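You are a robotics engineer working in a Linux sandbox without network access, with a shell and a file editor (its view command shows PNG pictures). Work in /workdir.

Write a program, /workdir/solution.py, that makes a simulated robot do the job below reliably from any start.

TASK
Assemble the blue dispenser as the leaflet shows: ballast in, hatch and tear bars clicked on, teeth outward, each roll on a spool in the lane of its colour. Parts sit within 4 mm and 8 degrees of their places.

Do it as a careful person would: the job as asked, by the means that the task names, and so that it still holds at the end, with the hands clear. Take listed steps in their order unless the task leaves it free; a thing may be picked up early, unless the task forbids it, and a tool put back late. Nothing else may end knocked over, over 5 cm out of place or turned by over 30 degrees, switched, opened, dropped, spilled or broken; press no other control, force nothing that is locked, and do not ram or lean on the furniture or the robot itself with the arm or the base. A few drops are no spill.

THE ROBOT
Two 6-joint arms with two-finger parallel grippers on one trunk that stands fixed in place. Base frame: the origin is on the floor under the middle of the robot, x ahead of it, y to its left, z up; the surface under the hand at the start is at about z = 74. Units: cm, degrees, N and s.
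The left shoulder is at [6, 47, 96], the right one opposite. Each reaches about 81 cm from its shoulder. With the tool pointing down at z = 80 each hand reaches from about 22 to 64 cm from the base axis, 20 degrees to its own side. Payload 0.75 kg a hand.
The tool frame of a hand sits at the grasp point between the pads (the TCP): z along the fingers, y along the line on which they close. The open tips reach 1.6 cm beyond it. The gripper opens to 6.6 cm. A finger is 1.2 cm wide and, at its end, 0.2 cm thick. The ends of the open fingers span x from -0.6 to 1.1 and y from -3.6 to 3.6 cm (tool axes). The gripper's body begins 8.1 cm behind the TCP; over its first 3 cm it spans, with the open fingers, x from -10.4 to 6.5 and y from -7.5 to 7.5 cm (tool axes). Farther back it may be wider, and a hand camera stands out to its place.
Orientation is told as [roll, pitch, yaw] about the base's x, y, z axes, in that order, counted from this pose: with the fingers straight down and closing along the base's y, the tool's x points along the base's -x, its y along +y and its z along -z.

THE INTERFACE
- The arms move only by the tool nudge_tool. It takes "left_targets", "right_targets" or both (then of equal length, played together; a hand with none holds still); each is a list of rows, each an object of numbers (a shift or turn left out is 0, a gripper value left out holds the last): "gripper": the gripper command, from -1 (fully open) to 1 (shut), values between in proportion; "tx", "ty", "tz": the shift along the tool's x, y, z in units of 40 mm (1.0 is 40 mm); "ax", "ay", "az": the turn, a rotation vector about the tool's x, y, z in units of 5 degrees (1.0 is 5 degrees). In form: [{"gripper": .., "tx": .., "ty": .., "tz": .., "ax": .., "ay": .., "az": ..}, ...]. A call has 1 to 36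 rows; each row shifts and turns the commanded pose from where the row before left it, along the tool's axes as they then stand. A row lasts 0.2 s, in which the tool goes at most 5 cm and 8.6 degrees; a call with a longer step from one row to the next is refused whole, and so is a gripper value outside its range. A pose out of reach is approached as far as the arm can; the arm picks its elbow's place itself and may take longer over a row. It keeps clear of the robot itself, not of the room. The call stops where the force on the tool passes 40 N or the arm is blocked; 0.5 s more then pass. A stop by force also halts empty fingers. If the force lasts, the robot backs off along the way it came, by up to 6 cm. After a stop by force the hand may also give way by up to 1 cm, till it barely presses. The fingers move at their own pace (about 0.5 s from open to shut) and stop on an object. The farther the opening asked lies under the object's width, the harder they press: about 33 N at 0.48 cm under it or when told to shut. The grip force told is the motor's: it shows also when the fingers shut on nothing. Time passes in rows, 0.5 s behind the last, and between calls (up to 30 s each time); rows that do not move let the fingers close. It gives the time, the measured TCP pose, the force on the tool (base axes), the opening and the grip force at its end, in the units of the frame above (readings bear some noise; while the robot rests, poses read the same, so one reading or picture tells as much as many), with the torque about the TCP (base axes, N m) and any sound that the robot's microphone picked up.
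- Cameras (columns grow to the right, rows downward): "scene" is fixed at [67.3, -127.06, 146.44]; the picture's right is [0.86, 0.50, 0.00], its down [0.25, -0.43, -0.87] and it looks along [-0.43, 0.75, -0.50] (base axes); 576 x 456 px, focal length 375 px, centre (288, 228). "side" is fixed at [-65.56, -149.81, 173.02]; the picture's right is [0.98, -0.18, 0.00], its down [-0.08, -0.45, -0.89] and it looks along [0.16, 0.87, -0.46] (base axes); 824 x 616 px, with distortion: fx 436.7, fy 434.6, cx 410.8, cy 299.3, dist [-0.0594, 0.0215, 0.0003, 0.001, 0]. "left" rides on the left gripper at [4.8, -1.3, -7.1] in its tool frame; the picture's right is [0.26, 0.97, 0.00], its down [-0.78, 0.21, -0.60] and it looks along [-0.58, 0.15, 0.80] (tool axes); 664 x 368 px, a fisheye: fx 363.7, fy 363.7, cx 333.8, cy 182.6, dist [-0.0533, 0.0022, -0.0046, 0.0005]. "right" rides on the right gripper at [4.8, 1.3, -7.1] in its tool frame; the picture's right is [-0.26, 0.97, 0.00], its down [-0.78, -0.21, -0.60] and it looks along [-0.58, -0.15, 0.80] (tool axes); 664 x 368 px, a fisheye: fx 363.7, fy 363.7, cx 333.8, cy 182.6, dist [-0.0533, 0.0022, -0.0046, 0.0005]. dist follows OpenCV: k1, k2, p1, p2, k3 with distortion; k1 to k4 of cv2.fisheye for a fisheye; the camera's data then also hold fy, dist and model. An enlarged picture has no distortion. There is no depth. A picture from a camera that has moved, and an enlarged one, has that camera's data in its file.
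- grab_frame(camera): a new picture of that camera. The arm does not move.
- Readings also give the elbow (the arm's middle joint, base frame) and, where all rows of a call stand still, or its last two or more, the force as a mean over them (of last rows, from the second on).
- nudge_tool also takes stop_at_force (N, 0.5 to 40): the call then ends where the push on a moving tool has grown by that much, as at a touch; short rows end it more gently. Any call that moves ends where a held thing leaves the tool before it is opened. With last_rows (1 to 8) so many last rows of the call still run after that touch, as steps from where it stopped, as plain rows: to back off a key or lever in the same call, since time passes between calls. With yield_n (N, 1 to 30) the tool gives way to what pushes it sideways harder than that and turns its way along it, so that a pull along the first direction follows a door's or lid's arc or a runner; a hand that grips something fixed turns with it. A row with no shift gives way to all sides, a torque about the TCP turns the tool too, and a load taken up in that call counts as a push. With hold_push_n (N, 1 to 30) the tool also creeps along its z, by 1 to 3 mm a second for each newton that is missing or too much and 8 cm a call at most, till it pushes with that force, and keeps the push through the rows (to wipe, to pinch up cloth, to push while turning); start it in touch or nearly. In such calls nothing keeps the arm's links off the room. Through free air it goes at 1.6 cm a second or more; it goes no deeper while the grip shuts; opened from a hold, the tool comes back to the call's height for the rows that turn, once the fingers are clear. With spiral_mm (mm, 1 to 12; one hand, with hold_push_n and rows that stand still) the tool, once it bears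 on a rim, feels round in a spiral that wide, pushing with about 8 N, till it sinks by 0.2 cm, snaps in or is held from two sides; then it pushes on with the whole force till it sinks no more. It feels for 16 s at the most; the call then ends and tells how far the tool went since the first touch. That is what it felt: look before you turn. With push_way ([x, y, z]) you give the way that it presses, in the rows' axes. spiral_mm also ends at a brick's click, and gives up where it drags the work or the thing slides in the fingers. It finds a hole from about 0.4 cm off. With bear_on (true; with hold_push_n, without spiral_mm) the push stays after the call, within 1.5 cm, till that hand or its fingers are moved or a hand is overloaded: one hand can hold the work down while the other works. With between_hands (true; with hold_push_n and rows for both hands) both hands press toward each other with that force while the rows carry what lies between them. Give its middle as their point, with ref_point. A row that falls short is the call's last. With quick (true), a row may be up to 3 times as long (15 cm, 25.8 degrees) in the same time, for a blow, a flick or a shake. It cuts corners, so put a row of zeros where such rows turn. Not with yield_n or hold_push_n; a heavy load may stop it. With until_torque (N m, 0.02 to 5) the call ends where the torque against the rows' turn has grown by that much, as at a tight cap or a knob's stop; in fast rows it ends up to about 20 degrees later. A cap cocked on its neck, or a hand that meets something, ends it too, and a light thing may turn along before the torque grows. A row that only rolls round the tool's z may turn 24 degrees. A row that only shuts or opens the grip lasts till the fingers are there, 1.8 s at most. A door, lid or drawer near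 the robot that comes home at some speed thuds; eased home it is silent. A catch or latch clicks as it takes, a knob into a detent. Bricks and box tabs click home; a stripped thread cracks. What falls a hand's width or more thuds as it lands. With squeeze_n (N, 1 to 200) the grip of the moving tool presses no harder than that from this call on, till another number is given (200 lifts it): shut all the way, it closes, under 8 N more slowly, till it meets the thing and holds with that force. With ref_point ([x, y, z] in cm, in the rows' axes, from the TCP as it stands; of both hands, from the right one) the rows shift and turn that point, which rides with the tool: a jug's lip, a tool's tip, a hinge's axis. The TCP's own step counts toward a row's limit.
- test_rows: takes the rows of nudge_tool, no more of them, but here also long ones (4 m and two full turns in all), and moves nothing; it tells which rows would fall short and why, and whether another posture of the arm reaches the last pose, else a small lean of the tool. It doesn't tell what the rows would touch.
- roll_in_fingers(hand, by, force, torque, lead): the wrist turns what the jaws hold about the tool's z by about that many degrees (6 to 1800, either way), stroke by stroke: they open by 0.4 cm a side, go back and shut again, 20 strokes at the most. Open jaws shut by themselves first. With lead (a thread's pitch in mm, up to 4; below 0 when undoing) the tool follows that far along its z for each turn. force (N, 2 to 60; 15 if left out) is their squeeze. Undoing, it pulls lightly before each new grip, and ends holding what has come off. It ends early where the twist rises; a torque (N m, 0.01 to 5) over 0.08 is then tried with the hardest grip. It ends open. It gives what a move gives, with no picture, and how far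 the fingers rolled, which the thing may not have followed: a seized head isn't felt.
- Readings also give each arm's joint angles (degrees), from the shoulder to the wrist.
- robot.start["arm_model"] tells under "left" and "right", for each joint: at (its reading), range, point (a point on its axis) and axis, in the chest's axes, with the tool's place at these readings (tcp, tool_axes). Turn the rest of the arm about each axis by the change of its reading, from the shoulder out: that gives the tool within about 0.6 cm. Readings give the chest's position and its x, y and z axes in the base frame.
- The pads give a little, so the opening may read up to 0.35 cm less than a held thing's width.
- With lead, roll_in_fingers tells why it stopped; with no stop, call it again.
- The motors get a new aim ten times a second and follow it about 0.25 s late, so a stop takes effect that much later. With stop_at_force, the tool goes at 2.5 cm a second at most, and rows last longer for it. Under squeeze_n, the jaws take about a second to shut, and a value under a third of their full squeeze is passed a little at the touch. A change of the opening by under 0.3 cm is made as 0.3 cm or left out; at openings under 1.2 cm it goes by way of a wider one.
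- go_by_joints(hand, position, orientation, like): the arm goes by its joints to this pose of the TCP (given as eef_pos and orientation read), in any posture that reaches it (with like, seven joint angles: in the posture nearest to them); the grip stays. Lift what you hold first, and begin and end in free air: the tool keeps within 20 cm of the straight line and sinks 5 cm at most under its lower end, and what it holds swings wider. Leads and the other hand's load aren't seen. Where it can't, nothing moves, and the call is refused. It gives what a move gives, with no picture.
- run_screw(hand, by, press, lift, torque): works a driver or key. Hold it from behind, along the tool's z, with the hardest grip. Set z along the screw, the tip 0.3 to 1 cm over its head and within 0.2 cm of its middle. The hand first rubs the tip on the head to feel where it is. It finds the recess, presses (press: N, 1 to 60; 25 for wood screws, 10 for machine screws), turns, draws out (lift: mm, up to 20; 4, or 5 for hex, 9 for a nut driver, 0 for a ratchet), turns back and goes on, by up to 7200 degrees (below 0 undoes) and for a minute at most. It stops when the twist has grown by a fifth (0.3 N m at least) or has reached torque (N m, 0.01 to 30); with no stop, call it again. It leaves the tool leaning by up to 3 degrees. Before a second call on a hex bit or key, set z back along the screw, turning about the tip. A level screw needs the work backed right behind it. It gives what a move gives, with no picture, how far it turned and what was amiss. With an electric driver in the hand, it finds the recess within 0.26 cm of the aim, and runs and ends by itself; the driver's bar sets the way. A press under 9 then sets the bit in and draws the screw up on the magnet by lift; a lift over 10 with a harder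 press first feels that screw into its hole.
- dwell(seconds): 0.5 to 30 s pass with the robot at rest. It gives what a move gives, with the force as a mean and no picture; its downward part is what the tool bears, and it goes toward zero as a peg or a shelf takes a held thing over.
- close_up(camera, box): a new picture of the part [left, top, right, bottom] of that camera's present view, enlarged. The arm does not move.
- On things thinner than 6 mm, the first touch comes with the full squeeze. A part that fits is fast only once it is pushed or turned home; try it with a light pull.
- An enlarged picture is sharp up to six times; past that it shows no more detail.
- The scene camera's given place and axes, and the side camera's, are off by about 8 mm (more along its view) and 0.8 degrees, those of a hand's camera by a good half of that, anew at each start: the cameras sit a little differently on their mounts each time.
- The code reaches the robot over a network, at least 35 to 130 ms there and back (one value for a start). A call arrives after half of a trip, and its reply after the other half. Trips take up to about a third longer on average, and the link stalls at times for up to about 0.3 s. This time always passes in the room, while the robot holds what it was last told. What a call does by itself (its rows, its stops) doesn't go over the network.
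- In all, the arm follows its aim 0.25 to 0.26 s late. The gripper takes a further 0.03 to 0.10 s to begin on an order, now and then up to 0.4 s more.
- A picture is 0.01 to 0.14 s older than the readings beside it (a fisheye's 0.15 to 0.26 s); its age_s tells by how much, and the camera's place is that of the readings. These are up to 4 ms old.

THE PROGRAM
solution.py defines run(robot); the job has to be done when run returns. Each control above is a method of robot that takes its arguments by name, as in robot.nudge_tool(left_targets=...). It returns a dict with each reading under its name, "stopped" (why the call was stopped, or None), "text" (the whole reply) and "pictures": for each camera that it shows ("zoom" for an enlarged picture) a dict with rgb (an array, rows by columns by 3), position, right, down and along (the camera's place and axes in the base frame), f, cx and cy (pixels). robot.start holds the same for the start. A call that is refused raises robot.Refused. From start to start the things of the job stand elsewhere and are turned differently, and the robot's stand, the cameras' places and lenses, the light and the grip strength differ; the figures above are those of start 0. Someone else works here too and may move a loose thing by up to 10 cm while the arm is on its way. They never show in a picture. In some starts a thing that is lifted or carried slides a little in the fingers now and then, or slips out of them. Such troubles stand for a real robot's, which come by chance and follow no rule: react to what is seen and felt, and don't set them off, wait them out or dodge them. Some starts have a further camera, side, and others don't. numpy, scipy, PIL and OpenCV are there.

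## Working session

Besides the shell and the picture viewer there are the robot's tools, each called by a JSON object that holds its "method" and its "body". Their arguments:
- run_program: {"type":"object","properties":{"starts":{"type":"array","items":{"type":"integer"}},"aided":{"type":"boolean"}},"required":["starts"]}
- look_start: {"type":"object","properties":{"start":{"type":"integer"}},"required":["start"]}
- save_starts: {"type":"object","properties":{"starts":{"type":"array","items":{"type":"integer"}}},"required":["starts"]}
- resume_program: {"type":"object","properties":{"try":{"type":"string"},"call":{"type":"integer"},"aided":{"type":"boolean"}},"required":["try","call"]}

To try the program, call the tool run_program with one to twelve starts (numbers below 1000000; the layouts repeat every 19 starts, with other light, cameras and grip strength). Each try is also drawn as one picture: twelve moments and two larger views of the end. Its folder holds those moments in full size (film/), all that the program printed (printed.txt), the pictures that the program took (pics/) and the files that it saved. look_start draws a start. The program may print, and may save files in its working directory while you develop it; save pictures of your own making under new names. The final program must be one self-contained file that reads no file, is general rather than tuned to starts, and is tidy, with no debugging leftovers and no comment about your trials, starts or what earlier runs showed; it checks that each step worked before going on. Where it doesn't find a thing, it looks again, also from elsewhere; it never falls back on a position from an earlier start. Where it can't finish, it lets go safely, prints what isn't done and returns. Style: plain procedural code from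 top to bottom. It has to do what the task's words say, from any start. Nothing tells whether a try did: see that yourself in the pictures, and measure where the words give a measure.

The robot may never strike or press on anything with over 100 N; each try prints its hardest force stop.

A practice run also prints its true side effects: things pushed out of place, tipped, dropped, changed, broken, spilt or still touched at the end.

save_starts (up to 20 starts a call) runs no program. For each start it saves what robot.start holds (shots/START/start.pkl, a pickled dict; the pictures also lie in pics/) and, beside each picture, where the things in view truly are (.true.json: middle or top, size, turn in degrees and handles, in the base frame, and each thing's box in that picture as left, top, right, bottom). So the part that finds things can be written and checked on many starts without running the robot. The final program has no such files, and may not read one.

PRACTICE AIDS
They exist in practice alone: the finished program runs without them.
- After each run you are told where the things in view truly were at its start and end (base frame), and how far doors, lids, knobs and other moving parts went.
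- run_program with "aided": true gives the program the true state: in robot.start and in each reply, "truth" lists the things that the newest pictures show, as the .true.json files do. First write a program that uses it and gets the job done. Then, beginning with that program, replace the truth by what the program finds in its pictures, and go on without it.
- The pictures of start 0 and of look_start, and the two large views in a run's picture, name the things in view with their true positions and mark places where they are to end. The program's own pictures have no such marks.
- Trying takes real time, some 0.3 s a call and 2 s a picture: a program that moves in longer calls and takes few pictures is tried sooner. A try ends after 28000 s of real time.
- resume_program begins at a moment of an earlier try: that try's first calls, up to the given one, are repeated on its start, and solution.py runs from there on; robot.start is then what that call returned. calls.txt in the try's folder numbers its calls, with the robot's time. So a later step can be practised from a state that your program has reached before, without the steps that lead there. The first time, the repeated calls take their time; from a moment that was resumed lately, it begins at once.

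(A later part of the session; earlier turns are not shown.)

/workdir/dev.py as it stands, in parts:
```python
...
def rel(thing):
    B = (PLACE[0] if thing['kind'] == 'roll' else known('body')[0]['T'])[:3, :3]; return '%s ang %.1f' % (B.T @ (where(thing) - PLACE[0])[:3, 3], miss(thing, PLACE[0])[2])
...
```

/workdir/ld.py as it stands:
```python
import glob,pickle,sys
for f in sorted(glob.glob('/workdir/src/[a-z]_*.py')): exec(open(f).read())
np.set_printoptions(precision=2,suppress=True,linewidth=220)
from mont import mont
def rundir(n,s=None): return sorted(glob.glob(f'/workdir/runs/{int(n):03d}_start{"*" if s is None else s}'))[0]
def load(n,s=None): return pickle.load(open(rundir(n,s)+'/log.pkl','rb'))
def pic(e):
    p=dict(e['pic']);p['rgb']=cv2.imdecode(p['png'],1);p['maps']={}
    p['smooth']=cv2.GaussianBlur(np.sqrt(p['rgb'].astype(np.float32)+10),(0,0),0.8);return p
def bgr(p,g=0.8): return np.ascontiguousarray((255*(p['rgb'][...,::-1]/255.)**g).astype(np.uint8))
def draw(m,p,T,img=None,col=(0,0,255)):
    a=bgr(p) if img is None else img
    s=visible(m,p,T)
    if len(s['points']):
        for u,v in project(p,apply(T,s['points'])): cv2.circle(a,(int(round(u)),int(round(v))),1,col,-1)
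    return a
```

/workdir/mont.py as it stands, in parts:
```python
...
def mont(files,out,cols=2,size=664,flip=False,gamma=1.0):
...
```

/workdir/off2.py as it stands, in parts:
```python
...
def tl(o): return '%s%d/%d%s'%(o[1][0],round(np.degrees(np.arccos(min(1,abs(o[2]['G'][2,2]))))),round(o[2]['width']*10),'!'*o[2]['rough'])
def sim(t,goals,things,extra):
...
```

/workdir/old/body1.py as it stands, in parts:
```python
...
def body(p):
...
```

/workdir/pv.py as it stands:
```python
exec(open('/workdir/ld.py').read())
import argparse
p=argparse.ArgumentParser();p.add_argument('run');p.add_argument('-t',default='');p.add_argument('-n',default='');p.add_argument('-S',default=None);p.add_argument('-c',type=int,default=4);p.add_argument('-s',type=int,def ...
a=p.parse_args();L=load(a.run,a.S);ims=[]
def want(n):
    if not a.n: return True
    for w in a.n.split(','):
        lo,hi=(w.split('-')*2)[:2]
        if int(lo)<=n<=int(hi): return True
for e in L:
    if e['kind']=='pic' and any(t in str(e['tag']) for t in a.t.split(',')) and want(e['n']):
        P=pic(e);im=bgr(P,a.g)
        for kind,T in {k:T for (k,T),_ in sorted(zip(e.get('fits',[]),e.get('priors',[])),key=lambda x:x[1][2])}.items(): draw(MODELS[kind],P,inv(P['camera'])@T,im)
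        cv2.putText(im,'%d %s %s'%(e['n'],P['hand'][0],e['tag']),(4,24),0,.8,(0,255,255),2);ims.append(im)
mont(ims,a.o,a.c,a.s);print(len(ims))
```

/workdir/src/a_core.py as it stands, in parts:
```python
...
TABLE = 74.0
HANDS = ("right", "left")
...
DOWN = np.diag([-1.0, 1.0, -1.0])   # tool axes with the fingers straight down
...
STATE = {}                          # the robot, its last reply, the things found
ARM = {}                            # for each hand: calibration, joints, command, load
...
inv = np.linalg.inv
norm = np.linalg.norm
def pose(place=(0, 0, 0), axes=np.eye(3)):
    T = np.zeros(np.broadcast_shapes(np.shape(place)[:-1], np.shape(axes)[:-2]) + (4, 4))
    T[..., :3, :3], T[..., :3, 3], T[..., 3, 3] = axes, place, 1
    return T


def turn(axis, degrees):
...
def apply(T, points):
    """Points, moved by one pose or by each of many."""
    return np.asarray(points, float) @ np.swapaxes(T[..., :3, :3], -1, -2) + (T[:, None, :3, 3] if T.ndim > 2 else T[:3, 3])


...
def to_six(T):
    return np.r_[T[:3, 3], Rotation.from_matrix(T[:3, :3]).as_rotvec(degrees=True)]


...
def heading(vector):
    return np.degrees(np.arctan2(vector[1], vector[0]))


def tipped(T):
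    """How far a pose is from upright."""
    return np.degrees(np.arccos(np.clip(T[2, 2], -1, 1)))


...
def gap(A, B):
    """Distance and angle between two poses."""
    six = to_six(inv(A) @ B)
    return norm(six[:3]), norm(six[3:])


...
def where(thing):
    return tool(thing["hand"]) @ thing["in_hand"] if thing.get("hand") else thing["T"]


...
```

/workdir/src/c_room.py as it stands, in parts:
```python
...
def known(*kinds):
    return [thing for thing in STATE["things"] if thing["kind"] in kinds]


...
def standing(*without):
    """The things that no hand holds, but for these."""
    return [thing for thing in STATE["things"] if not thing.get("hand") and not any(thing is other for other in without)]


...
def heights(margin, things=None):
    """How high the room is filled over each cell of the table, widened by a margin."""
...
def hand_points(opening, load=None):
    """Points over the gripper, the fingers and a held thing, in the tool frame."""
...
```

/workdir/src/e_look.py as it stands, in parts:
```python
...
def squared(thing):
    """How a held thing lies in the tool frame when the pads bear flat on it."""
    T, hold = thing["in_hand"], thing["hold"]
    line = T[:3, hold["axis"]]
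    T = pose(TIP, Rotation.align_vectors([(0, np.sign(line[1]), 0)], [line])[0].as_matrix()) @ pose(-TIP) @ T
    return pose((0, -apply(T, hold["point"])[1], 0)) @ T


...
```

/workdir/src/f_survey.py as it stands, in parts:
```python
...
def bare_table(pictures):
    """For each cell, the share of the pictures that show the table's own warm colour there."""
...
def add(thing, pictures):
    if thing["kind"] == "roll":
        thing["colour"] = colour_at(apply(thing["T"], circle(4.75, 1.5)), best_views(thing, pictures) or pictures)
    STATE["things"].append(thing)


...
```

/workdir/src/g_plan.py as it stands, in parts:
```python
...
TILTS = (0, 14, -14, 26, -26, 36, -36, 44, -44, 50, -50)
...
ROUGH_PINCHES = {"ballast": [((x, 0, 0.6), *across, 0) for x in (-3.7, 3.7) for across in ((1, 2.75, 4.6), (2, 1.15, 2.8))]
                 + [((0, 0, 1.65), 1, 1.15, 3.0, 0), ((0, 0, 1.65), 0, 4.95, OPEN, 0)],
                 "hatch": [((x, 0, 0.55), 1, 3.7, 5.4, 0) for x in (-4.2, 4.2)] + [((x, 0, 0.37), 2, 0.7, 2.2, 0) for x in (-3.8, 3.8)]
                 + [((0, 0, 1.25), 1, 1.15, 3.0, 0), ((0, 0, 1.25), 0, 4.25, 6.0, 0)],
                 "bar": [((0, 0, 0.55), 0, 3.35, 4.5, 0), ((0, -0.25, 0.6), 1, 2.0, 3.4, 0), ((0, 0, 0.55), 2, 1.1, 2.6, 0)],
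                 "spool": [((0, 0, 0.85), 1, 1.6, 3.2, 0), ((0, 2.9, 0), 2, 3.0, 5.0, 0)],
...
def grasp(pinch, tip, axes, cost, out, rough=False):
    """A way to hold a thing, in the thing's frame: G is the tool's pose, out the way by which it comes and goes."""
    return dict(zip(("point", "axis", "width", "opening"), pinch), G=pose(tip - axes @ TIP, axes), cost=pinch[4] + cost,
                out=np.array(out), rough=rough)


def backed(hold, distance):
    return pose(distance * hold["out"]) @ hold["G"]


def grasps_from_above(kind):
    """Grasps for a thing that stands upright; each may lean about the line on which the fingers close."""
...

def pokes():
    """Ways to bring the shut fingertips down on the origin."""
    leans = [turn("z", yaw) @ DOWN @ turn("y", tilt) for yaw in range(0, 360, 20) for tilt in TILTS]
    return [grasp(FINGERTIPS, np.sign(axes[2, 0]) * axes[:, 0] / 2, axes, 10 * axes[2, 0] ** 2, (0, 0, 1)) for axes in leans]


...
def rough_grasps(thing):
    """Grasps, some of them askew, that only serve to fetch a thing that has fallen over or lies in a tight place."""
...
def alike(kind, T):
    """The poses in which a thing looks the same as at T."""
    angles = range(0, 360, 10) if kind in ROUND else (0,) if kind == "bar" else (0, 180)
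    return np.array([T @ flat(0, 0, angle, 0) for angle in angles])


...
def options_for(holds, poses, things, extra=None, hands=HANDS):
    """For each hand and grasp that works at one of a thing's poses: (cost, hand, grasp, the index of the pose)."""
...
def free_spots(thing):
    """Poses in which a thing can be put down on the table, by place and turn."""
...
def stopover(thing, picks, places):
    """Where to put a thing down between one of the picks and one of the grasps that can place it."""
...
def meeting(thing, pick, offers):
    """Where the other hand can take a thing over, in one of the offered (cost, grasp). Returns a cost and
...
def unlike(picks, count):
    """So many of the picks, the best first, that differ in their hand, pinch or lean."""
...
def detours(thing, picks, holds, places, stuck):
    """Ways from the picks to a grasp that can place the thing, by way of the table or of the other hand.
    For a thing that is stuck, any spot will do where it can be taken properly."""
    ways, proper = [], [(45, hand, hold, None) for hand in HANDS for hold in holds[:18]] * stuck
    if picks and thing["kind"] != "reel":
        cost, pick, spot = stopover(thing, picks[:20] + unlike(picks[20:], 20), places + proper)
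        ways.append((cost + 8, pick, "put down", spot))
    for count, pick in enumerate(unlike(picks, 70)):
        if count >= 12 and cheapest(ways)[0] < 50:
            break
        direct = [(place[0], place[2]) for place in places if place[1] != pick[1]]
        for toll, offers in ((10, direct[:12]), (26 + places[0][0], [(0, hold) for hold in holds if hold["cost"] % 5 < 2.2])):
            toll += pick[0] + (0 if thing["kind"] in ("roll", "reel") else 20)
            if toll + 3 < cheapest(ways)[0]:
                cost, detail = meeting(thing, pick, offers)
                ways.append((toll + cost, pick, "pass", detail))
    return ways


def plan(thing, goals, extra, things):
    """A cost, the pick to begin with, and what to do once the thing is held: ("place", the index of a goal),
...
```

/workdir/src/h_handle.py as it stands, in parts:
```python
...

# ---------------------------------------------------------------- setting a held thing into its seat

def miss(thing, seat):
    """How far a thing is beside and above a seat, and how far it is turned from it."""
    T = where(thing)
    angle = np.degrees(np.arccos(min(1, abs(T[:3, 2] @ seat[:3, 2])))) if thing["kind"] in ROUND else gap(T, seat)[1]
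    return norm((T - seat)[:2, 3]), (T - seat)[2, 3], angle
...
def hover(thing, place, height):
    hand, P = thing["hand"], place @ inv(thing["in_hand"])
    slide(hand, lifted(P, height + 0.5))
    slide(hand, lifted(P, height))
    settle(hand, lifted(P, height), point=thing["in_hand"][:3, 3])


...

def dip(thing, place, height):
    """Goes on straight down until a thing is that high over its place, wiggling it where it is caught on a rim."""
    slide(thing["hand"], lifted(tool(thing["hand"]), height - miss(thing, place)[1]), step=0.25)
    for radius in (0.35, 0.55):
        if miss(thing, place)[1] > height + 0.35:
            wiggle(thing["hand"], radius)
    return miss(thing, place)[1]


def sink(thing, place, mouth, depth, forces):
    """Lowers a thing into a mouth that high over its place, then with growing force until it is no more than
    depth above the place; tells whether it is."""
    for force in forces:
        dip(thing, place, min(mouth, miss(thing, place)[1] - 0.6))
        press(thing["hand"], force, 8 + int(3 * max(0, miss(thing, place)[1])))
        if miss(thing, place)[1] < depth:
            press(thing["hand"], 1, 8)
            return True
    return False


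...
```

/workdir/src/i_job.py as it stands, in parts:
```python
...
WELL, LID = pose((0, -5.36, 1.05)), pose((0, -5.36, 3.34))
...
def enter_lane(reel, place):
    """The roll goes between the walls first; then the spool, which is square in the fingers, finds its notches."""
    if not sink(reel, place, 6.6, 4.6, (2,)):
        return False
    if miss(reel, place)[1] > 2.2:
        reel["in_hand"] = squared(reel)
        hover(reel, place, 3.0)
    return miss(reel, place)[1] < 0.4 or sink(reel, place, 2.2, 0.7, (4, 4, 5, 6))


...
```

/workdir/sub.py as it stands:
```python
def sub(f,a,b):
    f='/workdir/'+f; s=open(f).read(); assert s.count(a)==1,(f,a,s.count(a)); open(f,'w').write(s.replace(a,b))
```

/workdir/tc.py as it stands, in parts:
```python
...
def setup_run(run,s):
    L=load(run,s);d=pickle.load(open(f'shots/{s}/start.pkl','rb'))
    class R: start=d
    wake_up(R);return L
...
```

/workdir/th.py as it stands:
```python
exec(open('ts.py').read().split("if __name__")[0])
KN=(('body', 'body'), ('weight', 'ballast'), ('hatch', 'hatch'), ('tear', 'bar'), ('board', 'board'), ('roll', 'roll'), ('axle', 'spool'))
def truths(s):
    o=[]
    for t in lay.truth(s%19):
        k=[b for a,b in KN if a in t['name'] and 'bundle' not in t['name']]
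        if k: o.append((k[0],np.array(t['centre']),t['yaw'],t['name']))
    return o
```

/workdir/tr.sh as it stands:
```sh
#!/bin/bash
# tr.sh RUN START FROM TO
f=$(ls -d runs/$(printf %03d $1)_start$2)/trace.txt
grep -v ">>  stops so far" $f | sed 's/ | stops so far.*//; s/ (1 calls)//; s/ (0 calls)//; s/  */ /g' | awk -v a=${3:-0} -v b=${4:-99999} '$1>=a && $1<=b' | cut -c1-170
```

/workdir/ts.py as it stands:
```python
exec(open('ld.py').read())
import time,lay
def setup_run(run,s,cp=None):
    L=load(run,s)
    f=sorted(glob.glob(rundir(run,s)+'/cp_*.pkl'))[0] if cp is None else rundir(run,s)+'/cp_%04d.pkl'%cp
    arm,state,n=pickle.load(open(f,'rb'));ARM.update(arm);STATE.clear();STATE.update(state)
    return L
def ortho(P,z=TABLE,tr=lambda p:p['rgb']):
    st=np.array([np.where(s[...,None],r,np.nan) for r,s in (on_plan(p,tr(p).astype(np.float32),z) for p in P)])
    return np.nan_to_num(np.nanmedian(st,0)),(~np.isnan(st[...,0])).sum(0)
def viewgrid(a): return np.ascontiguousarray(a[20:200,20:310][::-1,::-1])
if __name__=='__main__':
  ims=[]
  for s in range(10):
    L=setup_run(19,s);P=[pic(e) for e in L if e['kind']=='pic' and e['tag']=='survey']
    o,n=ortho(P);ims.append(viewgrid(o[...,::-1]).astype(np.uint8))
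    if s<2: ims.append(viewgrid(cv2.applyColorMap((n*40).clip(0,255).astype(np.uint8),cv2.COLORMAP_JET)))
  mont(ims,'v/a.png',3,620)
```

```bash
cd /workdir && ./tr.sh 27 32 640 712 | grep -v "settle" | cut -c1-110 | head -60; python3 pv.py 27 -S 32 -n 664-712 -c 4 -s 400
```

```text
 645 wiggle [ 0.03 -0.41 2.64] ang 2.7
 645 dip 2.35: [ 0.03 -0.41 2.64] ang 2.7 (2 calls)
 647 wiggle [ 0.03 -0.32 1.67] ang 2.9
 647 dip 1.60: [ 0.03 -0.32 1.67] ang 2.9 (2 calls)
 648 fit pinched roll q=0.99 [ 0.03 -0.05 0.12 -10.44 0.76 -0.31]
 648 fit pinched roll q=0.99 [ 0.02 -0.06 0.11 -4.45 0.77 -0.24]
 648 fit pinched roll q=0.99 [ 0.02 -0.07 0.1 1.55 0.78 -0.15]
 650 fit pinched roll q=0.98 [-0.02 0.07 -0.21 1.85 -0.03 -0.75]
 650 plan (-7.59 (0 left w1.5/t2 None) place 29)
 650 peek roll spool [0. 0. 0.] 3.50
 653 fit spool q=0.75 [ 0.27 -0.16 -0.03 0.15 0.2 0.03]
 655 fit pinched roll q=0.99 [ 0.03 0.07 0. 1.38 -0.05 -1.21]
 655 peek [0.14 0.21 5.59] ang 0.9 (5 calls)
 655 over_spool roll [40.2 17.9 76.7]
 660 dip 2.35: [0.03 0.09 2.59] ang 3.2
 661 dip 1.83: [ 0.07 -0.07 1.54] ang 2.9
 662 fit pinched roll q=0.98 [-0.04 -0.01 0.04 -0.8 0.05 0.48]
 662 fit pinched roll q=0.98 [-0.05 -0.01 0.04 5.19 0.02 0.6 ]
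 662 fit pinched roll q=0.98 [-0.05 -0.01 0.04 11.18 -0.01 0.61]
 662 let_go roll 1.20
 665 push_home roll spool .
 665 fit roll q=0.85 [-0.07 -0.06 0.05 0.09 -0.07 -0. ]
 665 fit roll q=0.85 [-0.07 -0.06 -0.65 0.09 -0.08 -0.06]
 665 fit roll q=0.42 [ 0.03 0.04 -0.89 0.06 -0.84 -0.99]
 665 fit roll q=0.34 [-0.17 0.18 -0.44 3.34 8.97 -0. ]
 665 fit roll q=0.29 [ 0.04 0.33 -0.69 -2.2 -0.02 -0.01]
 665 fit roll q=0.85 [-0.07 -0.06 -1.75 0.11 -0.07 -0.12]
 665 fit spool q=0.82 [-0.01 -0.14 0.02 0.11 0.07 -0. ]
 665 plan (16.04 (0.41 left w1.9/t0 12) pass ([41.7 1. 95.4] [0. 0. 0.] w3.0/t90))
 665 take reel (0.41 left w1.9/t0 12)
 667 fit reel q=0.69 [-0.1 0.05 0.03 0.1 -0.03 -0. ]
 671 seize 1.89 (4 calls)
 673 fit pinched reel q=0.83 [ 0.03 0.07 -0.01 0.31 -0.05 0.31]
 673 plan (15.63 (0 left w1.9/t1 None) pass ([35.3 -1.1 93.5] [0. 0. 0.] w3.0/t90))
 673 pass_over reel [35.3 -1.1 93.5] [0. 0. 0.] w3.0/t90
 675 fit pinched reel q=0.85 [0.12 0.08 0.02 0.51 0.12 2. ]
 677 fit pinched reel q=0.99 [-0.07 -0.04 0.08 -0.06 -0.46 -0.23]
 677 fit pinched reel q=0.99 [-0.07 -0.04 0.08 -0.04 -0.47 -0.23]
 683 seize 2.96 (6 calls)
 685 >> left hand out of reach, approached as far as the arm can: row 6 (row 6: the arm would meet the robot's
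 686 fit reel q=0.94 [-0.11 -0.01 0.17 -0.11 -2.09 0.07]
 688 plan (-7.36 (0 right w3.0/t90 None) place 59)
 688 line_up reel body [5.6 3.8 6.9] 8.20
 688 peek reel body [5.6 3.8 6.9] 8.20
 690 fit body q=0.81 [ 0.19 0.08 0.15 0.19 -0.31 -0.34]
 692 fit reel q=0.93 [ 0.01 -0.03 0.01 0.6 0.14 0.24]
 692 peek [-0.12 0.14 10.05] ang 0.9 (4 calls)
 701 enter_lane reel [53.8 1.3 81.2]
 703 wiggle [0.03 0.13 7.04] ang 0.2
 704 wiggle [-0.03 0.16 6.98] ang 0.1
 704 dip 6.60: [-0.03 0.16 6.98] ang 0.1 (3 calls)
 705 press 2/28 [-0.03 0.23 6.98] ang 0.1 F [3.7, 2.2, 4.5]
 707 fit reel q=0.82 [ 0.04 0.03 -0.32 -1.26 0.44 0.85]
 707 plan (-5.87 (0 right w3.0/t89 None) place 59)
 707 line_up reel body [5.6 3.8 6.9] 8.20
 707 peek reel body [5.6 3.8 6.9] 8.20
 709 fit body q=0.77 [-0.01 0.03 0.15 0.31 -0.26 0.16]
 711 fit reel q=0.79 [-0. 0.04 0. -1.19 0.29 0.79]
 711 peek [-0.02 0.13 10.04] ang 0.5 (4 calls)
11
```

View /workdir/v/a.png

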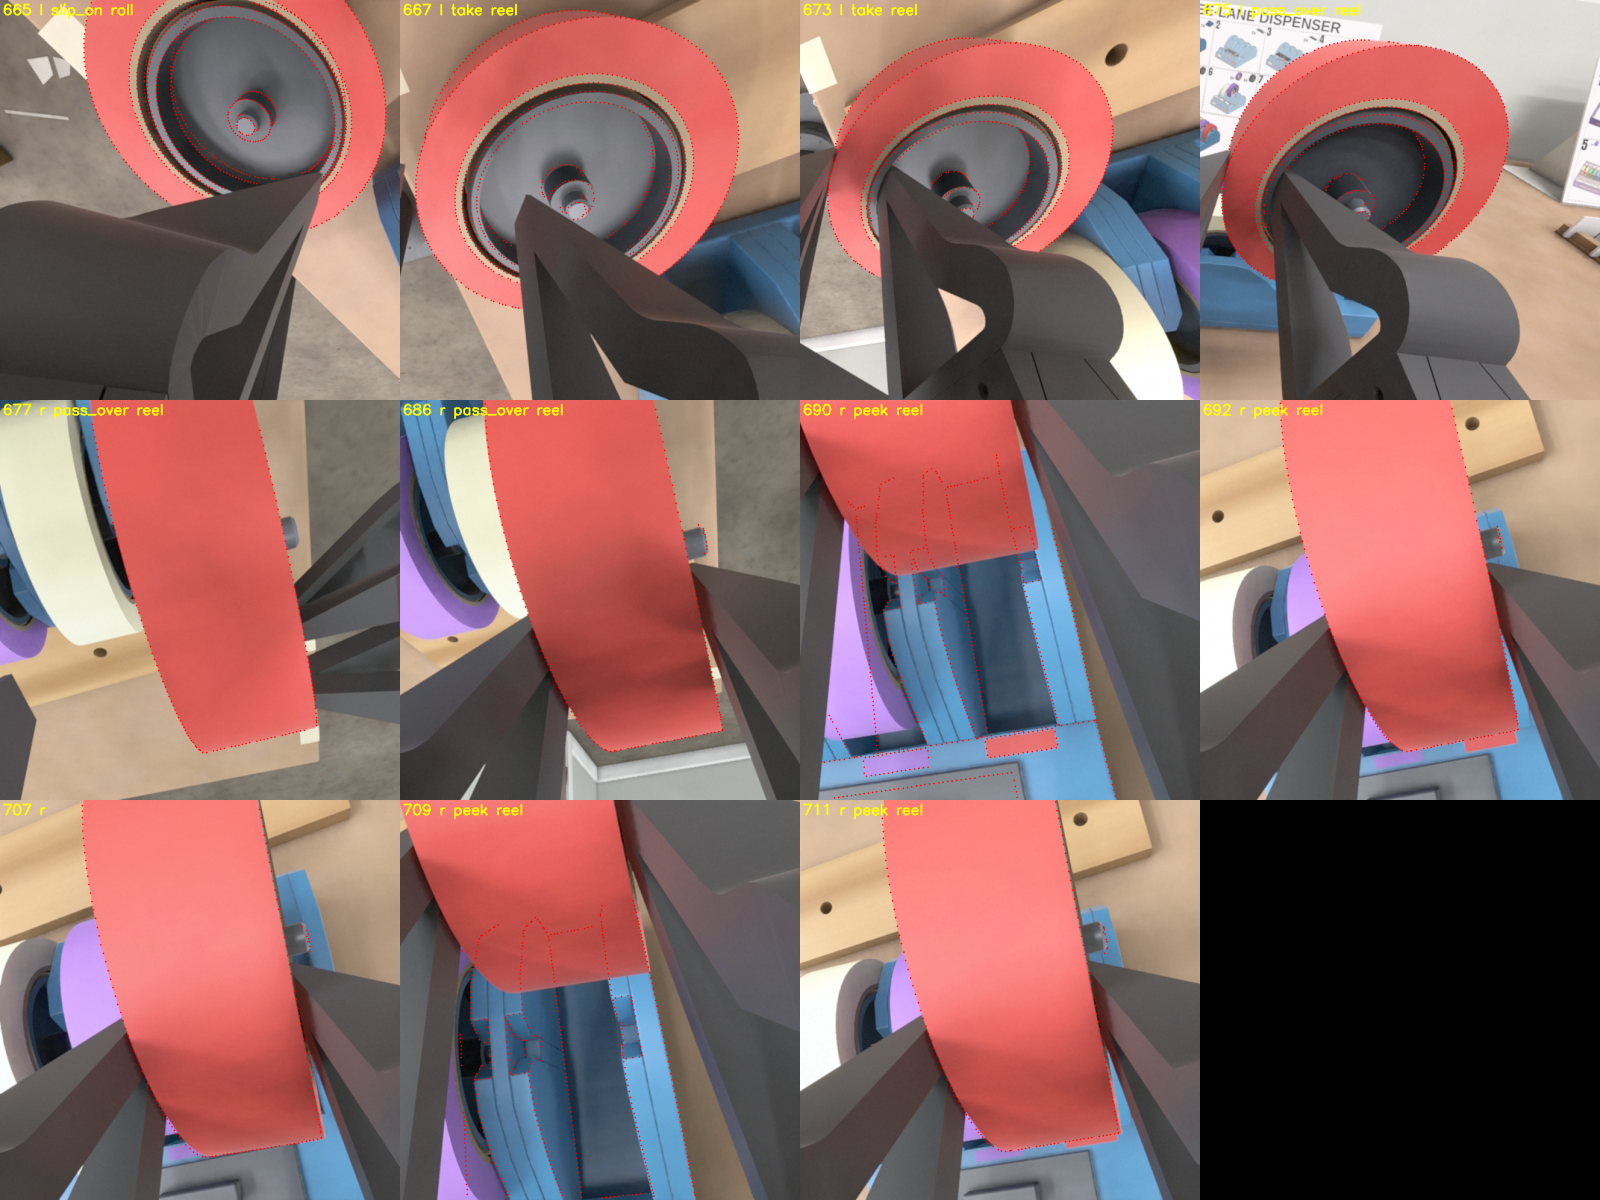

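```bash
cd /workdir && cat > rl.py <<'E'
exec(open('th.py').read())
run=sys.argv[1]
for d in sorted(glob.glob(f'runs/{int(run):03d}_start*')):
    s=int(d.split('start')[1]);L=load(run,s);P=[e for e in L if e['kind']=='pic'];out=[]
    for a,e in zip(P,P[1:]):
        if e['tag'] in('peek reel','line_up reel') and e.get('fits') and e['fits'][0][0]=='reel':
            q=[p[2] for p in e['priors']];R=e['fits'][int(np.argmax([p[2] if p[0]=='reel' else 0 for p in e['priors']]))][1]
            Bs=[f[1] for f in e['fits'] if f[0]=='body']
            blind=not Bs
            B=Bs[-1] if Bs else [f[1] for f in a['fits'] if f[0]=='body'][-1]
            tb=[t for x in (e,a) for t in x['truth'] if 'body' in t['name']][:1];tr=sorted([t for t in e['truth'] if 'roll' in t['name']],key=lambda t:-t['centre'][2])[:1]
            if not tb or not tr: continue
            tb,tr=tb[0],tr[0]
            yaw=heading(B[:3,0]);rel=turn('z',-yaw)@(np.array(tr['centre'])-tb['centre']);bel=apply(inv(B),R[:3,3])
            out.append('%d%s%s lean%.0f dx%.2f dy%.2f'%(e['n'],e['pic']['hand'][0],'B' if blind else 's',gap(a['tool'],e['tool'])[1] if blind else 0,rel[0]-bel[0],rel[1]-bel[1]))
    print(s,' | '.join(out))
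E
python3 rl.py 27
```

```text
21 398lB lean19 dx-0.12 dy-0.10 | 523rB lean20 dx-0.11 dy-0.12 | 656rs lean0 dx-0.07 dy0.16 | 660rs lean0 dx-0.03 dy0.20
22 435rB lean20 dx-0.04 dy-0.12 | 608rB lean1 dx-0.01 dy-0.13 | 790rs lean0 dx-0.02 dy-0.14 | 800rs lean0 dx0.11 dy-0.07
23 
25 358rB lean20 dx0.07 dy-0.17 | 429rB lean20 dx0.00 dy-0.12
26 516lB lean20 dx-0.00 dy-0.09 | 602lB lean19 dx-0.04 dy0.05 | 794rB lean20 dx0.05 dy-0.13
27 299rB lean1 dx0.02 dy-0.11 | 362rs lean0 dx-0.09 dy-0.16 | 368rs lean0 dx-0.03 dy-0.11 | 433rs lean0 dx-0.09 dy-0.11 | 438rs lean0 dx-0.15 dy-0.17 | 444rs lean0 dx0.03 dy-0.22 | 451rs lean0 dx-0.07 dy-0.18
28 
29 427rB lean21 dx0.13 dy-0.13 | 490rs lean0 dx0.10 dy-0.00 | 495rs lean0 dx0.07 dy0.01
31 447rB lean21 dx0.05 dy-0.11 | 535rB lean21 dx-0.01 dy-0.01
32 385rB lean1 dx0.04 dy-0.20 | 601rB lean2 dx-0.02 dy-0.17 | 692rB lean19 dx0.07 dy-0.01 | 711rB lean20 dx0.19 dy0.00 | 731rB lean1 dx-0.21 dy0.01
33 346ls lean0 dx0.04 dy-0.07 | 351ls lean0 dx0.03 dy-0.06 | 357ls lean0 dx0.04 dy-0.04 | 418rs lean0 dx-0.09 dy-0.10 | 431rs lean0 dx-0.03 dy-0.15 | 436rs lean0 dx-0.02 dy-0.10 | 508rB lean20 dx-0.03 dy-0.21
36 
```

```bash
cd /workdir && cat > t9.py <<'E'
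exec(open('th.py').read())
L=load('27',32)
for e in L:
    if e['kind']=='pic' and (383<=e['n']<=385 or 599<=e['n']<=601 or 686<=e['n']<=749):
        print(e['n'],[(t['name'][-12:],t['centre'],t['yaw'],t['tilt']) for t in e['truth'] if ('roll' in t['name'] or 'axle' in t['name']) and t['centre'][2]>84 or 'body' in t['name']])
        for (k,T),p in zip(e.get('fits',[]),e.get('priors',[])): print('     ',k,'%.2f'%p[2],T[:3,3],'%.1f %.1f'%((heading(T[:3,2]),tipped(T)) if k=='reel' else (heading(T[:3,0]),tipped(T))),'tool y %.1f %.1f'%(heading(e['tool'][:3,1]),np.degrees(np.arccos(e['tool'][2,1]))), to_six(inv(e['tool'])@T)[:3] if k=='reel' else '', e['pic']['q'].round())
E
python3 t9.py; ./tr.sh 27 32 692 706
```

```text
383 [('spenser body', [47.5, -0.8, 78.6], -11.0, 0), ('axle spool', [32.7, 3.8, 91.1], 79.0, 90), ('ay tape roll', [32.7, 3.7, 91.1], 79.0, 90)]
      body 0.55 [47.44 -1.27 74.12] -11.6 0.3 tool y 168.8 89.4  [ 58.  23.  83.  15.  46. -29.]
      body 0.56 [47.41 -1.28 74.14] -11.6 0.2 tool y 168.8 89.4  [ 58.  23.  83.  15.  46. -29.]
385 [('spenser body', [47.5, -0.8, 78.6], -11.0, 0), ('axle spool', [42.6, 4.0, 91.4], 79.0, 90), ('ay tape roll', [42.6, 3.8, 91.3], 80.0, 90)]
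      reel 0.92 [42.48  3.59 91.35] -11.5 90.3 tool y 168.7 89.1 [ 0.26 -0.05  4.79] [ 49.  35.  62.  18.  57. -37.]
599 [('spenser body', [47.5, -0.8, 78.6], -11.0, 0), ('axle spool', [53.4, -6.0, 91.1], 79.0, 90), ('ay tape roll', [53.4, -6.0, 91.2], 80.0, 89)]
      body 0.75 [47.42 -1.28 74.23] -11.8 0.3 tool y 168.3 89.6  [ 33.  39.  56.  24.  64. -53.]
601 [('spenser body', [47.5, -0.8, 78.6], -11.0, 0), ('axle spool', [48.1, 2.8, 91.2], 79.0, 91), ('ay tape roll', [48.1, 2.8, 91.3], 78.0, 91)]
      reel 0.90 [47.99  2.54 91.3 ] -11.5 89.2 tool y 168.6 91.1 [ 0.17 -0.    4.8 ] [ 44.  42.  50.  18.  62. -41.]
686 [('spenser body', [47.5, -0.8, 78.6], -11.0, 0), ('axle spool', [35.5, -0.2, 92.4], -99.0, 90), ('ay tape roll', [35.5, -0.2, 92.3], 80.0, 90)]
      reel 0.94 [35.33 -0.47 92.25] -10.0 90.3 tool y 170.0 89.8 [-0.01 -0.    4.71] [ 54.  24.  76.  11.  60. -31.]
690 [('spenser body', [47.5, -0.8, 78.6], -11.0, 0), ('axle spool', [55.4, 4.0, 94.4], -102.0, 91), ('ay tape roll', [55.4, 4.2, 94.5], -103.0, 91)]
      body 0.81 [47.53 -1.16 74.28] -11.9 0.4 tool y -12.7 90.3  [34. 42. 63. 66. 41. 97.]
692 [('spenser body', [47.5, -0.8, 78.6], -11.0, 0), ('axle spool', [53.8, 1.8, 91.3], -101.0, 90), ('ay tape roll', [53.8, 1.9, 91.3], -101.0, 90)]
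      reel 0.93 [53.67  1.5  91.29] 168.7 89.5 tool y -11.6 89.9 [ 0.01 -0.06  4.72] [ 36.  44.  54.  35.  52. 123.]
707 [('spenser body', [47.5, -0.8, 78.6], -11.0, 0), ('axle spool', [53.6, 1.4, 89.0], -103.0, 89), ('ay tape roll', [53.7, 1.3, 89.0], -103.0, 89)]
      reel 0.82 [53.47  0.91 89.16] 166.4 89.9 tool y -12.1 90.5 [0.07 0.1  4.41] [ 36.  44.  57.  34.  50. 122.]
709 [('spenser body', [47.5, -0.8, 78.6], -11.0, 0), ('axle spool', [56.3, 6.4, 93.0], -102.0, 89), ('ay tape roll', [56.4, 6.3, 93.0], -101.0, 89)]
      body 0.77 [47.52 -1.13 74.28] -11.8 0.4 tool y -10.7 89.6  [35. 49. 53. 63. 43. 99.]
711 [('spenser body', [47.5, -0.8, 78.6], -11.0, 0), ('axle spool', [53.9, 2.0, 91.1], -101.0, 89), ('ay tape roll', [54.0, 1.9, 91.1], -101.0, 89)]
      reel 0.79 [53.76  1.51 91.28] 168.5 89.8 tool y -10.1 90.6 [0.08 0.1  4.41] [ 36.  46.  51.  35.  55. 122.]
726 [('spenser body', [47.5, -0.8, 78.6], -11.0, 0), ('axle spool', [54.0, 1.5, 89.0], -105.0, 88), ('ay tape roll', [54.1, 1.4, 88.9], -103.0, 88)]
      reel 0.77 [53.94  1.06 88.98] 166.2 91.3 tool y -11.0 91.4 [0.35 0.29 4.47] [ 36.  46.  53.  34.  53. 122.]
729 [('spenser body', [47.5, -0.8, 78.6], -11.0, 0), ('axle spool', [60.0, -8.5, 90.9], -99.0, 90), ('ay tape roll', [59.9, -8.5, 90.9], 79.0, 89)]
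      body 0.84 [47.41 -1.15 74.2 ] -11.8 0.2 tool y 166.7 93.6  [ 28.  49.  40.  24.  67. -56.]
731 [('spenser body', [47.5, -0.8, 78.6], -11.0, 0), ('axle spool', [53.7, 1.9, 91.7], -101.0, 90), ('ay tape roll', [53.6, 1.9, 91.6], 79.0, 90)]
      reel 0.75 [53.65  1.52 91.7 ] -12.7 88.9 tool y 166.5 94.0 [0.46 0.19 4.49] [ 40.  50.  36.  18.  64. -42.]
748 [('spenser body', [47.5, -0.8, 78.6], -11.0, 0), ('axle spool', [53.2, 1.9, 89.1], -80.0, 84), ('ay tape roll', [53.1, 1.8, 89.0], 76.0, 85)]
      reel 0.52 [53.2   1.43 89.02] -10.5 94.1 tool y 167.2 92.0 [0.25 0.44 4.35] [ 40.  52.  39.  20.  63. -44.]
      reel 0.71 [53.06  1.39 89.06] -9.4 94.9 tool y 167.2 92.0 [0.28 0.56 4.28] [ 40.  52.  39.  20.  63. -44.]
749 [('spenser body', [47.5, -0.8, 78.6], -11.0, 0), ('axle spool', [53.2, 1.9, 89.1], -80.0, 84), ('ay tape roll', [53.1, 1.8, 89.0], 76.0, 85)]
 692 fit reel q=0.93 [ 0.01 -0.03 0.01 0.6 0.14 0.24]
 692 peek [-0.12 0.14 10.05] ang 0.9 (4 calls)
 701 settle 0.04 (7 calls)
 701 enter_lane reel [53.8 1.3 81.2]
 703 wiggle [0.03 0.13 7.04] ang 0.2
 704 wiggle [-0.03 0.16 6.98] ang 0.1
 704 dip 6.60: [-0.03 0.16 6.98] ang 0.1 (3 calls)
 705 press 2/28 [-0.03 0.23 6.98] ang 0.1 F [3.7, 2.2, 4.5]
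```

```bash
cd /workdir && for d in runs/02[457]_start*; do awk -v d=${d#runs/} '/ enter_lane reel/{on=1; s=d" "$1":"} on&&/wiggle|dip|press/{t=$0; gsub(/ +/," ",t); sub(/^ *[0-9]+ /,"",t); sub(/ ang.*/,"",t); gsub(/wiggle/,"W",t); gsub(/press [0-9\/]+/,"P",t); gsub(/dip [0-9.]+:/,"D",t); gsub(/\[ ?/,"[",t); s=s" "t} on&&/let_go|plan |CHECKP/{if(s~/W/)print s; else n++; on=0} END{if(n)print d, n, "clean"}' $d/trace.txt; done | cut -c1-330
```

```text
024_start3 3 clean
024_start8 3 clean
025_start0 300: W [0.2 0.09 5.61] D [0.2 0.09 5.61] P [-0.06 0.46 1.82] P [-0.09 0.45 1.81] D [-0. -0.03 2.22] P [-0.14 0.15 0.09] P [-0.14 0.14 0.07]
025_start0 3 clean
025_start1 9 clean
025_start10 340: W [0.32 -0.15 6.72] D [0.32 -0.15 6.72] P [0.32 -0.14 6.71]
025_start10 4 clean
025_start11 343: W [0.17 0.06 6.8 ] D [0.17 0.06 6.8 ] P [0.08 0.08 6.77]
025_start11 3 clean
025_start14 466: W [-0.07 -0.04 5.23] D [-0.07 -0.04 5.23] P [-0.24 0.35 1.48] P [-0.25 0.33 1.46] D [-0.14 -0.04 2.07] P [-0.21 0.19 1.47] P [-0.21 0.22 1.47] P [-0.23 0.26 1.49] P [-0.27 0.34 1.5 ]
025_start14 5 clean
025_start15 4 clean
025_start16 365: W [-0.27 -0.01 7.06] W [-0.25 0.04 6.79] D [-0.25 0.04 6.79] P [-0.25 0.04 6.79]
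025_start16 534: W [-0.11 0.17 7.18] W [-0.04 0.16 7.14] D [-0.04 0.16 7.14] P [0.1 0.1 7.14]
025_start16 3 clean
025_start18 3 clean
025_start5 3 clean
025_start7 2 clean
027_start21 3 clean
027_start22 3 clean
027_start25 2 clean
027_start26 3 clean
027_start27 3 clean
027_start29 2 clean
027_start31 2 clean
027_start32 701: W [0.03 0.13 7.04] W [-0.03 0.16 6.98] D [-0.03 0.16 6.98] P [-0.03 0.23 6.98]
027_start32 720: W [0.32 -0.12 7.11] W [0.38 -0.17 6.96] D [0.38 -0.17 6.96] P [0.38 -0.13 6.96]
027_start32 743: W [0.55 -0.14 6.88] D [0.55 -0.14 6.88] P [0.66 -0.14 6.73]
027_start32 2 clean
027_start33 510: W [-0.18 -0.01 7.22] W [-0.26 0.04 7.1 ] D [-0.26 0.04 7.1 ] P [-0.26 0.04 7.1 ]
027_start33 2 clean
```

```bash
cd /workdir && cat > e.py <<'E'
from sub import sub
f='src/h_handle.py'
sub(f,'def dip(thing, place, height):','def dip(thing, place, height, wiggles=WIGGLES):')
sub(f,'    for radius in (0.35, 0.55):\n        if miss','    for radius in wiggles:\n        if miss')
sub(f,'def sink(thing, place, mouth, depth, forces):','def sink(thing, place, mouth, depth, forces, wiggles=WIGGLES):')
sub(f,'dip(thing, place, min(mouth, miss(thing, place)[1] - 0.6))','dip(thing, place, min(mouth, miss(thing, place)[1] - 0.6), wiggles)')
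sub(f,'''into its seat

def miss''','''into its seat

WIGGLES = (0.35, 0.55)


def miss''')
sub('src/i_job.py','''    """The roll goes between the walls first; then the spool, which is square in the fingers, finds its notches."""
    if not sink(reel, place, 6.6, 4.6, (2,)):
        return False
    if miss(reel, place)[1] > 2.2:
        reel["in_hand"] = squared(reel)
        hover(reel, place, 3.0)
    return miss(reel, place)[1] < 0.4 or sink(reel, place, 2.2, 0.7, (4, 4, 5, 6))
''','''    """The roll goes between the walls first, trying to either side if it lands on one;
    then the spool, which is square in the fingers, finds its notches."""
    for aside in (0, 0.25, -0.25, 0.5, -0.5):
        spot = place @ pose((0, 0, aside))
        if aside:
            hover(reel, spot, 8.0)
        if sink(reel, spot, 6.8, 4.6, (2,), ()):
            if miss(reel, spot)[1] > 2.2:
                reel["in_hand"] = squared(reel)
                hover(reel, spot, 3.0)
            return miss(reel, spot)[1] < 0.4 or sink(reel, spot, 2.2, 0.7, (4, 4, 5, 6))
    return False
''')
E
python3 e.py; ls runs/027_start36/*.pkl; cat > t9.py <<'E'
exec(open('th.py').read())
L=setup_run('27',36,201)
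for t in STATE['things']: print(t['kind'],to_six(t['T']).round(1))
h=known('hatch')[0];body=known('body')[0];goals=body['T']@alike('hatch',LID)
for hand in HANDS: print(ARM[hand]['calibration'][0])
for other in [None]+sorted(standing(h), key=lambda other: gap(other["T"], h["T"])[0])[:4]:
    things=standing(h,other);poses=alike('hatch',h['T'])
    up=options_for(grasps_from_above('hatch'),poses,things);ro=options_for(rough_grasps(h),poses,things+[h]);pl=options_for(grasps_from_above('hatch'),goals,things,1.0)
    print(other and other['kind'],len(up),[round(o[0]) for o in up[:3]],len(ro),[(round(o[0]),o[1]) for o in ro[:3]],len(pl))
im=cv2.applyColorMap(((heights(0)-TABLE)*9).clip(0,255).astype(np.uint8),cv2.COLORMAP_JET)
P=[pic(e) for e in L if e['kind']=='pic' and str(e['tag']).startswith('take_survey')][:15]
o,n=ortho(P)
mont([viewgrid(im),viewgrid(o[...,::-1]).astype(np.uint8)],'v/a.png',2,800)
E
python3 t9.py
```

```text
runs/027_start36/cp_0065.pkl
runs/027_start36/cp_0105.pkl
runs/027_start36/cp_0137.pkl
runs/027_start36/cp_0169.pkl
runs/027_start36/cp_0201.pkl
runs/027_start36/cp_0233.pkl
runs/027_start36/log.pkl
body [44.8 -8.4 74.1  0.   0.  66.4]
roll [ 34.9 -39.5  75.5   0.    0.    1.4]
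roll [43.2 29.6 75.5  0.   0.   0. ]
roll [61.7 27.2 75.5  0.   0.   0. ]
spool [44.8 14.  76.7  0.   0.  -0.2]
spool [34.8 13.9 76.7  0.   0.   0. ]
spool [55.  13.9 76.7  0.   0.   2.6]
board [45.  13.9 74.   0.   0.  90. ]
hatch [64.4  6.6 74.   0.   0.  64.6]
ballast [ 49.8 -10.5  75.2   0.    0.   66.4]
bar [  44.4  -40.1   74.    -0.    -0.  -168.7]
bar [ 52.6 -33.8  74.    0.    0.  162.6]
bar [  39.6  -26.1   74.    -0.    -0.  -138.1]
[-0.24  0.03 -0.22  0.02 -0.27 -2.36]
[-0.78 -0.13  0.14  1.14 -2.64  2.82]
None 0 [] 0 [] 16
spool 2 [7, 7] 44 [(7, 'left'), (7, 'left'), (7, 'left')] 16
board 0 [] 0 [] 16
roll 0 [] 0 [] 16
spool 0 [] 0 [] 16<string>:10: RuntimeWarning: All-NaN slice encountered
```

View /workdir/v/a.png

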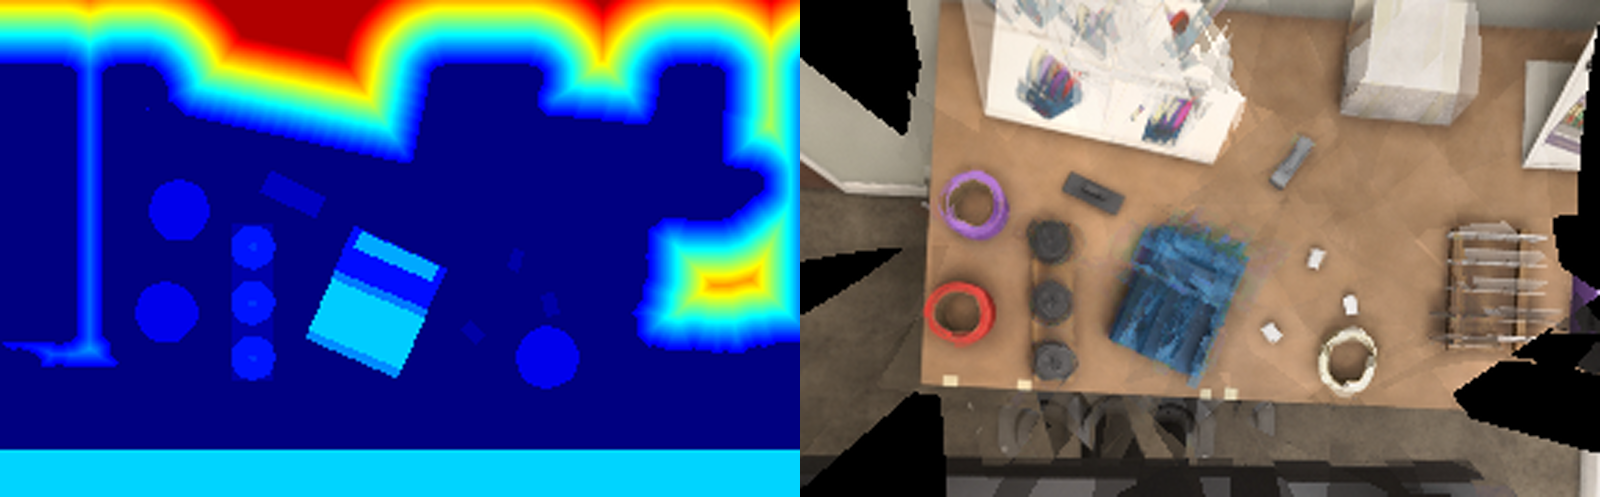

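```bash
cd /workdir && cat > e.py <<'E'
from sub import sub
f='src/g_plan.py'
sub(f,'''    For a thing that is stuck, any spot will do where it can be taken properly."""
    ways, proper = [], [(45, hand, hold, None) for hand in HANDS for hold in holds[:18]] * stuck
    if picks and thing["kind"] != "reel":
        cost, pick, spot = stopover(thing, picks[:20] + unlike(picks[20:], 20), places + proper)
        ways.append((cost + 8, pick, "put down", spot))
''','''    For a thing that is stuck, or as a last resort, any spot will do where it can be taken properly."""
    ways, proper = [], [(45 if stuck else 150, hand, hold, None) for hand in HANDS for hold in holds[:18]]
    for targets in (places, proper) if picks and thing["kind"] != "reel" else ():
        cost, pick, spot = stopover(thing, picks[:20] + unlike(picks[20:], 20), targets)
        ways.append((cost + 8, pick, "put down", spot))
''')
E
python3 e.py; cat > t9.py <<'E'
exec(open('off2.py').read().split("if __name__")[0])
L=setup_run('27',36,201)
h=known('hatch')[0];body=known('body')[0];goals=body['T']@alike('hatch',LID)
sp=min(known('spool'),key=lambda s:gap(s['T'],h['T'])[0])
print([(tl(o),round(o[0])) for o in options_for(grasps_from_above('hatch'),goals,standing(h),1.0)])
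print(plan(h,goals,1.0,standing(h,sp))[::2])
spots, free = free_spots(sp)
spots = spots[free & (norm((spots - h["T"])[..., :2, 3], axis=-1) > 20)]
spots = spots[np.argsort(norm(spots[:, :2, 3] - (42, where(sp)[1, 3]), axis=1))[:200]]
print(np.unique(spots[:,:2,3],axis=0))
print(sim(sp,spots,None,1.6),sp['T'][:3,3])
print(sim(h,goals,None,1.0))
E
python3 t9.py
```

```text
[('r14/12', 1), ('r14/12', 1), ('r0/12', 1), ('r0/12', 1), ('r26/12', 1), ('r26/12', 1), ('r14/12', 2), ('r14/12', 2), ('r14/42', 3), ('r14/42', 3), ('r14/42', 3), ('r14/42', 3), ('r0/42', 3), ('r0/42', 3), ('r26/42', 4), ('r26/42', 4)]
(inf, 'put down')
[[ 34. -21.]
 [ 58. -19.]
 [ 60. -19.]
 [ 60. -17.]
 [ 60. -15.]
 [ 62. -17.]
 [ 62. -15.]
 [ 64. -15.]
 [ 72.  29.]]
l36/16(2) =36/1 [72.  29.  76.2]
 NONE inf
```

```bash
cd /workdir && cat > e.py <<'E'
from sub import sub
f='src/g_plan.py'
sub(f,'''def pokes():''','''def grasps_for_carrying(kind):
    """Grasps in which a hand can take a thing over from the other only to put it down."""
    return [grasp(pinch, np.add(pinch[0], (0, 0, -0.25)), turn("z", 90 * (pinch[1] == 0) + flip) @ DOWN @ turn("y", tilt),
                  (tilt / 25) ** 2, (0, 0, 1), True)
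            for pinch, tilt, flip in itertools.product(ROUGH_PINCHES[kind], TILTS, (0, 180)) if pinch[1] != 2]


def pokes():''')
sub(f,'''        for toll, offers in ((10, direct[:12]), (26 + places[0][0], [(0, hold) for hold in holds if hold["cost"] % 5 < 2.2])):
''','''        for toll, offers in ((10, direct[:12]), (26 + places[0][0], [(0, hold) for hold in holds if hold["cost"] % 5 < 2.2]),
                             (80, [(0, hold) for hold in grasps_for_carrying(thing["kind"]) if thing["kind"] != "reel"])):
''')
E
python3 e.py; time python3 t9.py
```

```text
[('r14/12', 1), ('r14/12', 1), ('r0/12', 1), ('r0/12', 1), ('r26/12', 1), ('r26/12', 1), ('r14/12', 2), ('r14/12', 2), ('r14/42', 3), ('r14/42', 3), ('r14/42', 3), ('r14/42', 3), ('r0/42', 3), ('r0/42', 3), ('r26/42', 4), ('r26/42', 4)]
(inf, 'put down')
[[ 34. -21.]
 [ 58. -19.]
 [ 60. -19.]
 [ 60. -17.]
 [ 60. -15.]
 [ 62. -17.]
 [ 62. -15.]
 [ 64. -15.]
 [ 72.  29.]]
l36/16(2) =36/1 [72.  29.  76.2]
 NONE inf
real	0m12.841s
user	0m12.930s
sys	0m0.112s
```

```bash
cd /workdir && cat > t8.py <<'E'
exec(open('off2.py').read().split("if __name__")[0])
L=setup_run('27',36,201)
h=known('hatch')[0];body=known('body')[0];goals=body['T']@alike('hatch',LID)
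sp=min(known('spool'),key=lambda s:gap(s['T'],h['T'])[0])
poses=alike('hatch',h['T']);things=standing(h,sp)
up=options_for(grasps_from_above('hatch'),poses,things);ro=options_for(rough_grasps(h),poses,things+[h])
print([tl(o) for o in up],[(tl(o),o[2]['point']) for o in unlike(ro,70)])
for pick in up[:2]:
    given=pick[2]
    leaving = cKDTree(np.vstack([apply(backed(given, back), hand_points(opening)) for back, opening in ((0, given["width"]), (0, given["opening"]), (2, given["opening"]))]))
    R=[]
    for hold in grasps_for_carrying('hatch'):
        own=hand_points(hold['opening'])
        R.append(min((leaving.query(apply(backed(hold, back), own), distance_upper_bound=6)[0] + 0.15 * own[:, 2]).min() for back in (0, 3, 6)))
    print(np.array(R[:44]).round(1))
    print(meeting(h,pick,[(0,x) for x in grasps_for_carrying('hatch')])[0])
im=cv2.applyColorMap(((heights(0)-TABLE)*9).clip(0,255).astype(np.uint8),cv2.COLORMAP_JET);im[STATE['tabletop']]|=np.uint8(90)
mont([viewgrid(im)],'v/a.png',1,800)
E
python3 t8.py
```

```text
['l44/42', 'l44/42'] [('l41/42!', (0, 0, 1.25)), ('l41/42!', (0, 0, 1.25)), ('l38/42!', (0, 0, 1.25)), ('l38/42!', (0, 0, 1.25))]
[-1.8 -1.9 -2.5 -1.1 -1.8 -2.3 -2.4 -1.1 -1.7 -2.5 -1.5 -0.8 -1.3 -1.6 -1.5 -0.6 -0.8 -1.7 -1.3 -0.6 -0.3 -1.6 -1.9 -1.8 -1.1 -2.5 -2.3 -1.8 -1.1 -2.4 -2.5 -1.7 -0.8 -1.5 -1.6 -1.3 -0.6 -1.5 -1.7 -0.8 -0.6 -1.3 -1.6
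 -0.3]
inf
[-1.8 -1.9 -2.5 -1.1 -1.8 -2.3 -2.4 -1.1 -1.7 -2.5 -1.5 -0.8 -1.3 -1.6 -1.5 -0.6 -0.8 -1.7 -1.3 -0.6 -0.3 -1.6 -1.9 -1.8 -1.1 -2.5 -2.3 -1.8 -1.1 -2.4 -2.5 -1.7 -0.8 -1.5 -1.6 -1.3 -0.6 -1.5 -1.7 -0.8 -0.6 -1.3 -1.6
 -0.3]
inf
```

```bash
cd /workdir && cat > e.py <<'E'
from sub import sub
f='src/g_plan.py'
s=open(f).read();a=s.index('def grasps_for_carrying');b=s.index('def pokes');open(f,'w').write(s[:a]+s[b:])
sub(f,''',
                             (80, [(0, hold) for hold in grasps_for_carrying(thing["kind"]) if thing["kind"] != "reel"])):
''','''):
''')
E
python3 e.py; cat > t8.py <<'E'
exec(open('off2.py').read().split("if __name__")[0])
L=setup_run('27',36,201)
h=known('hatch')[0];body=known('body')[0];goals=body['T']@alike('hatch',LID)
P=[pic(e) for e in L if e['kind']=='pic' and str(e['tag']).startswith('take_survey')][:15]
o,n=ortho(P);o=o[...,::-1].astype(np.uint8)
a=o.copy();a[STATE['tabletop']&(heights(1.5,standing(h))<=TABLE),1]=255
bare=bare_table(P)
mont([viewgrid(a),viewgrid(np.dstack([bare*255]*3).astype(np.uint8))],'v/a.png',2,800)
E
python3 t8.py
```

```text
<string>:10: RuntimeWarning: All-NaN slice encountered
```

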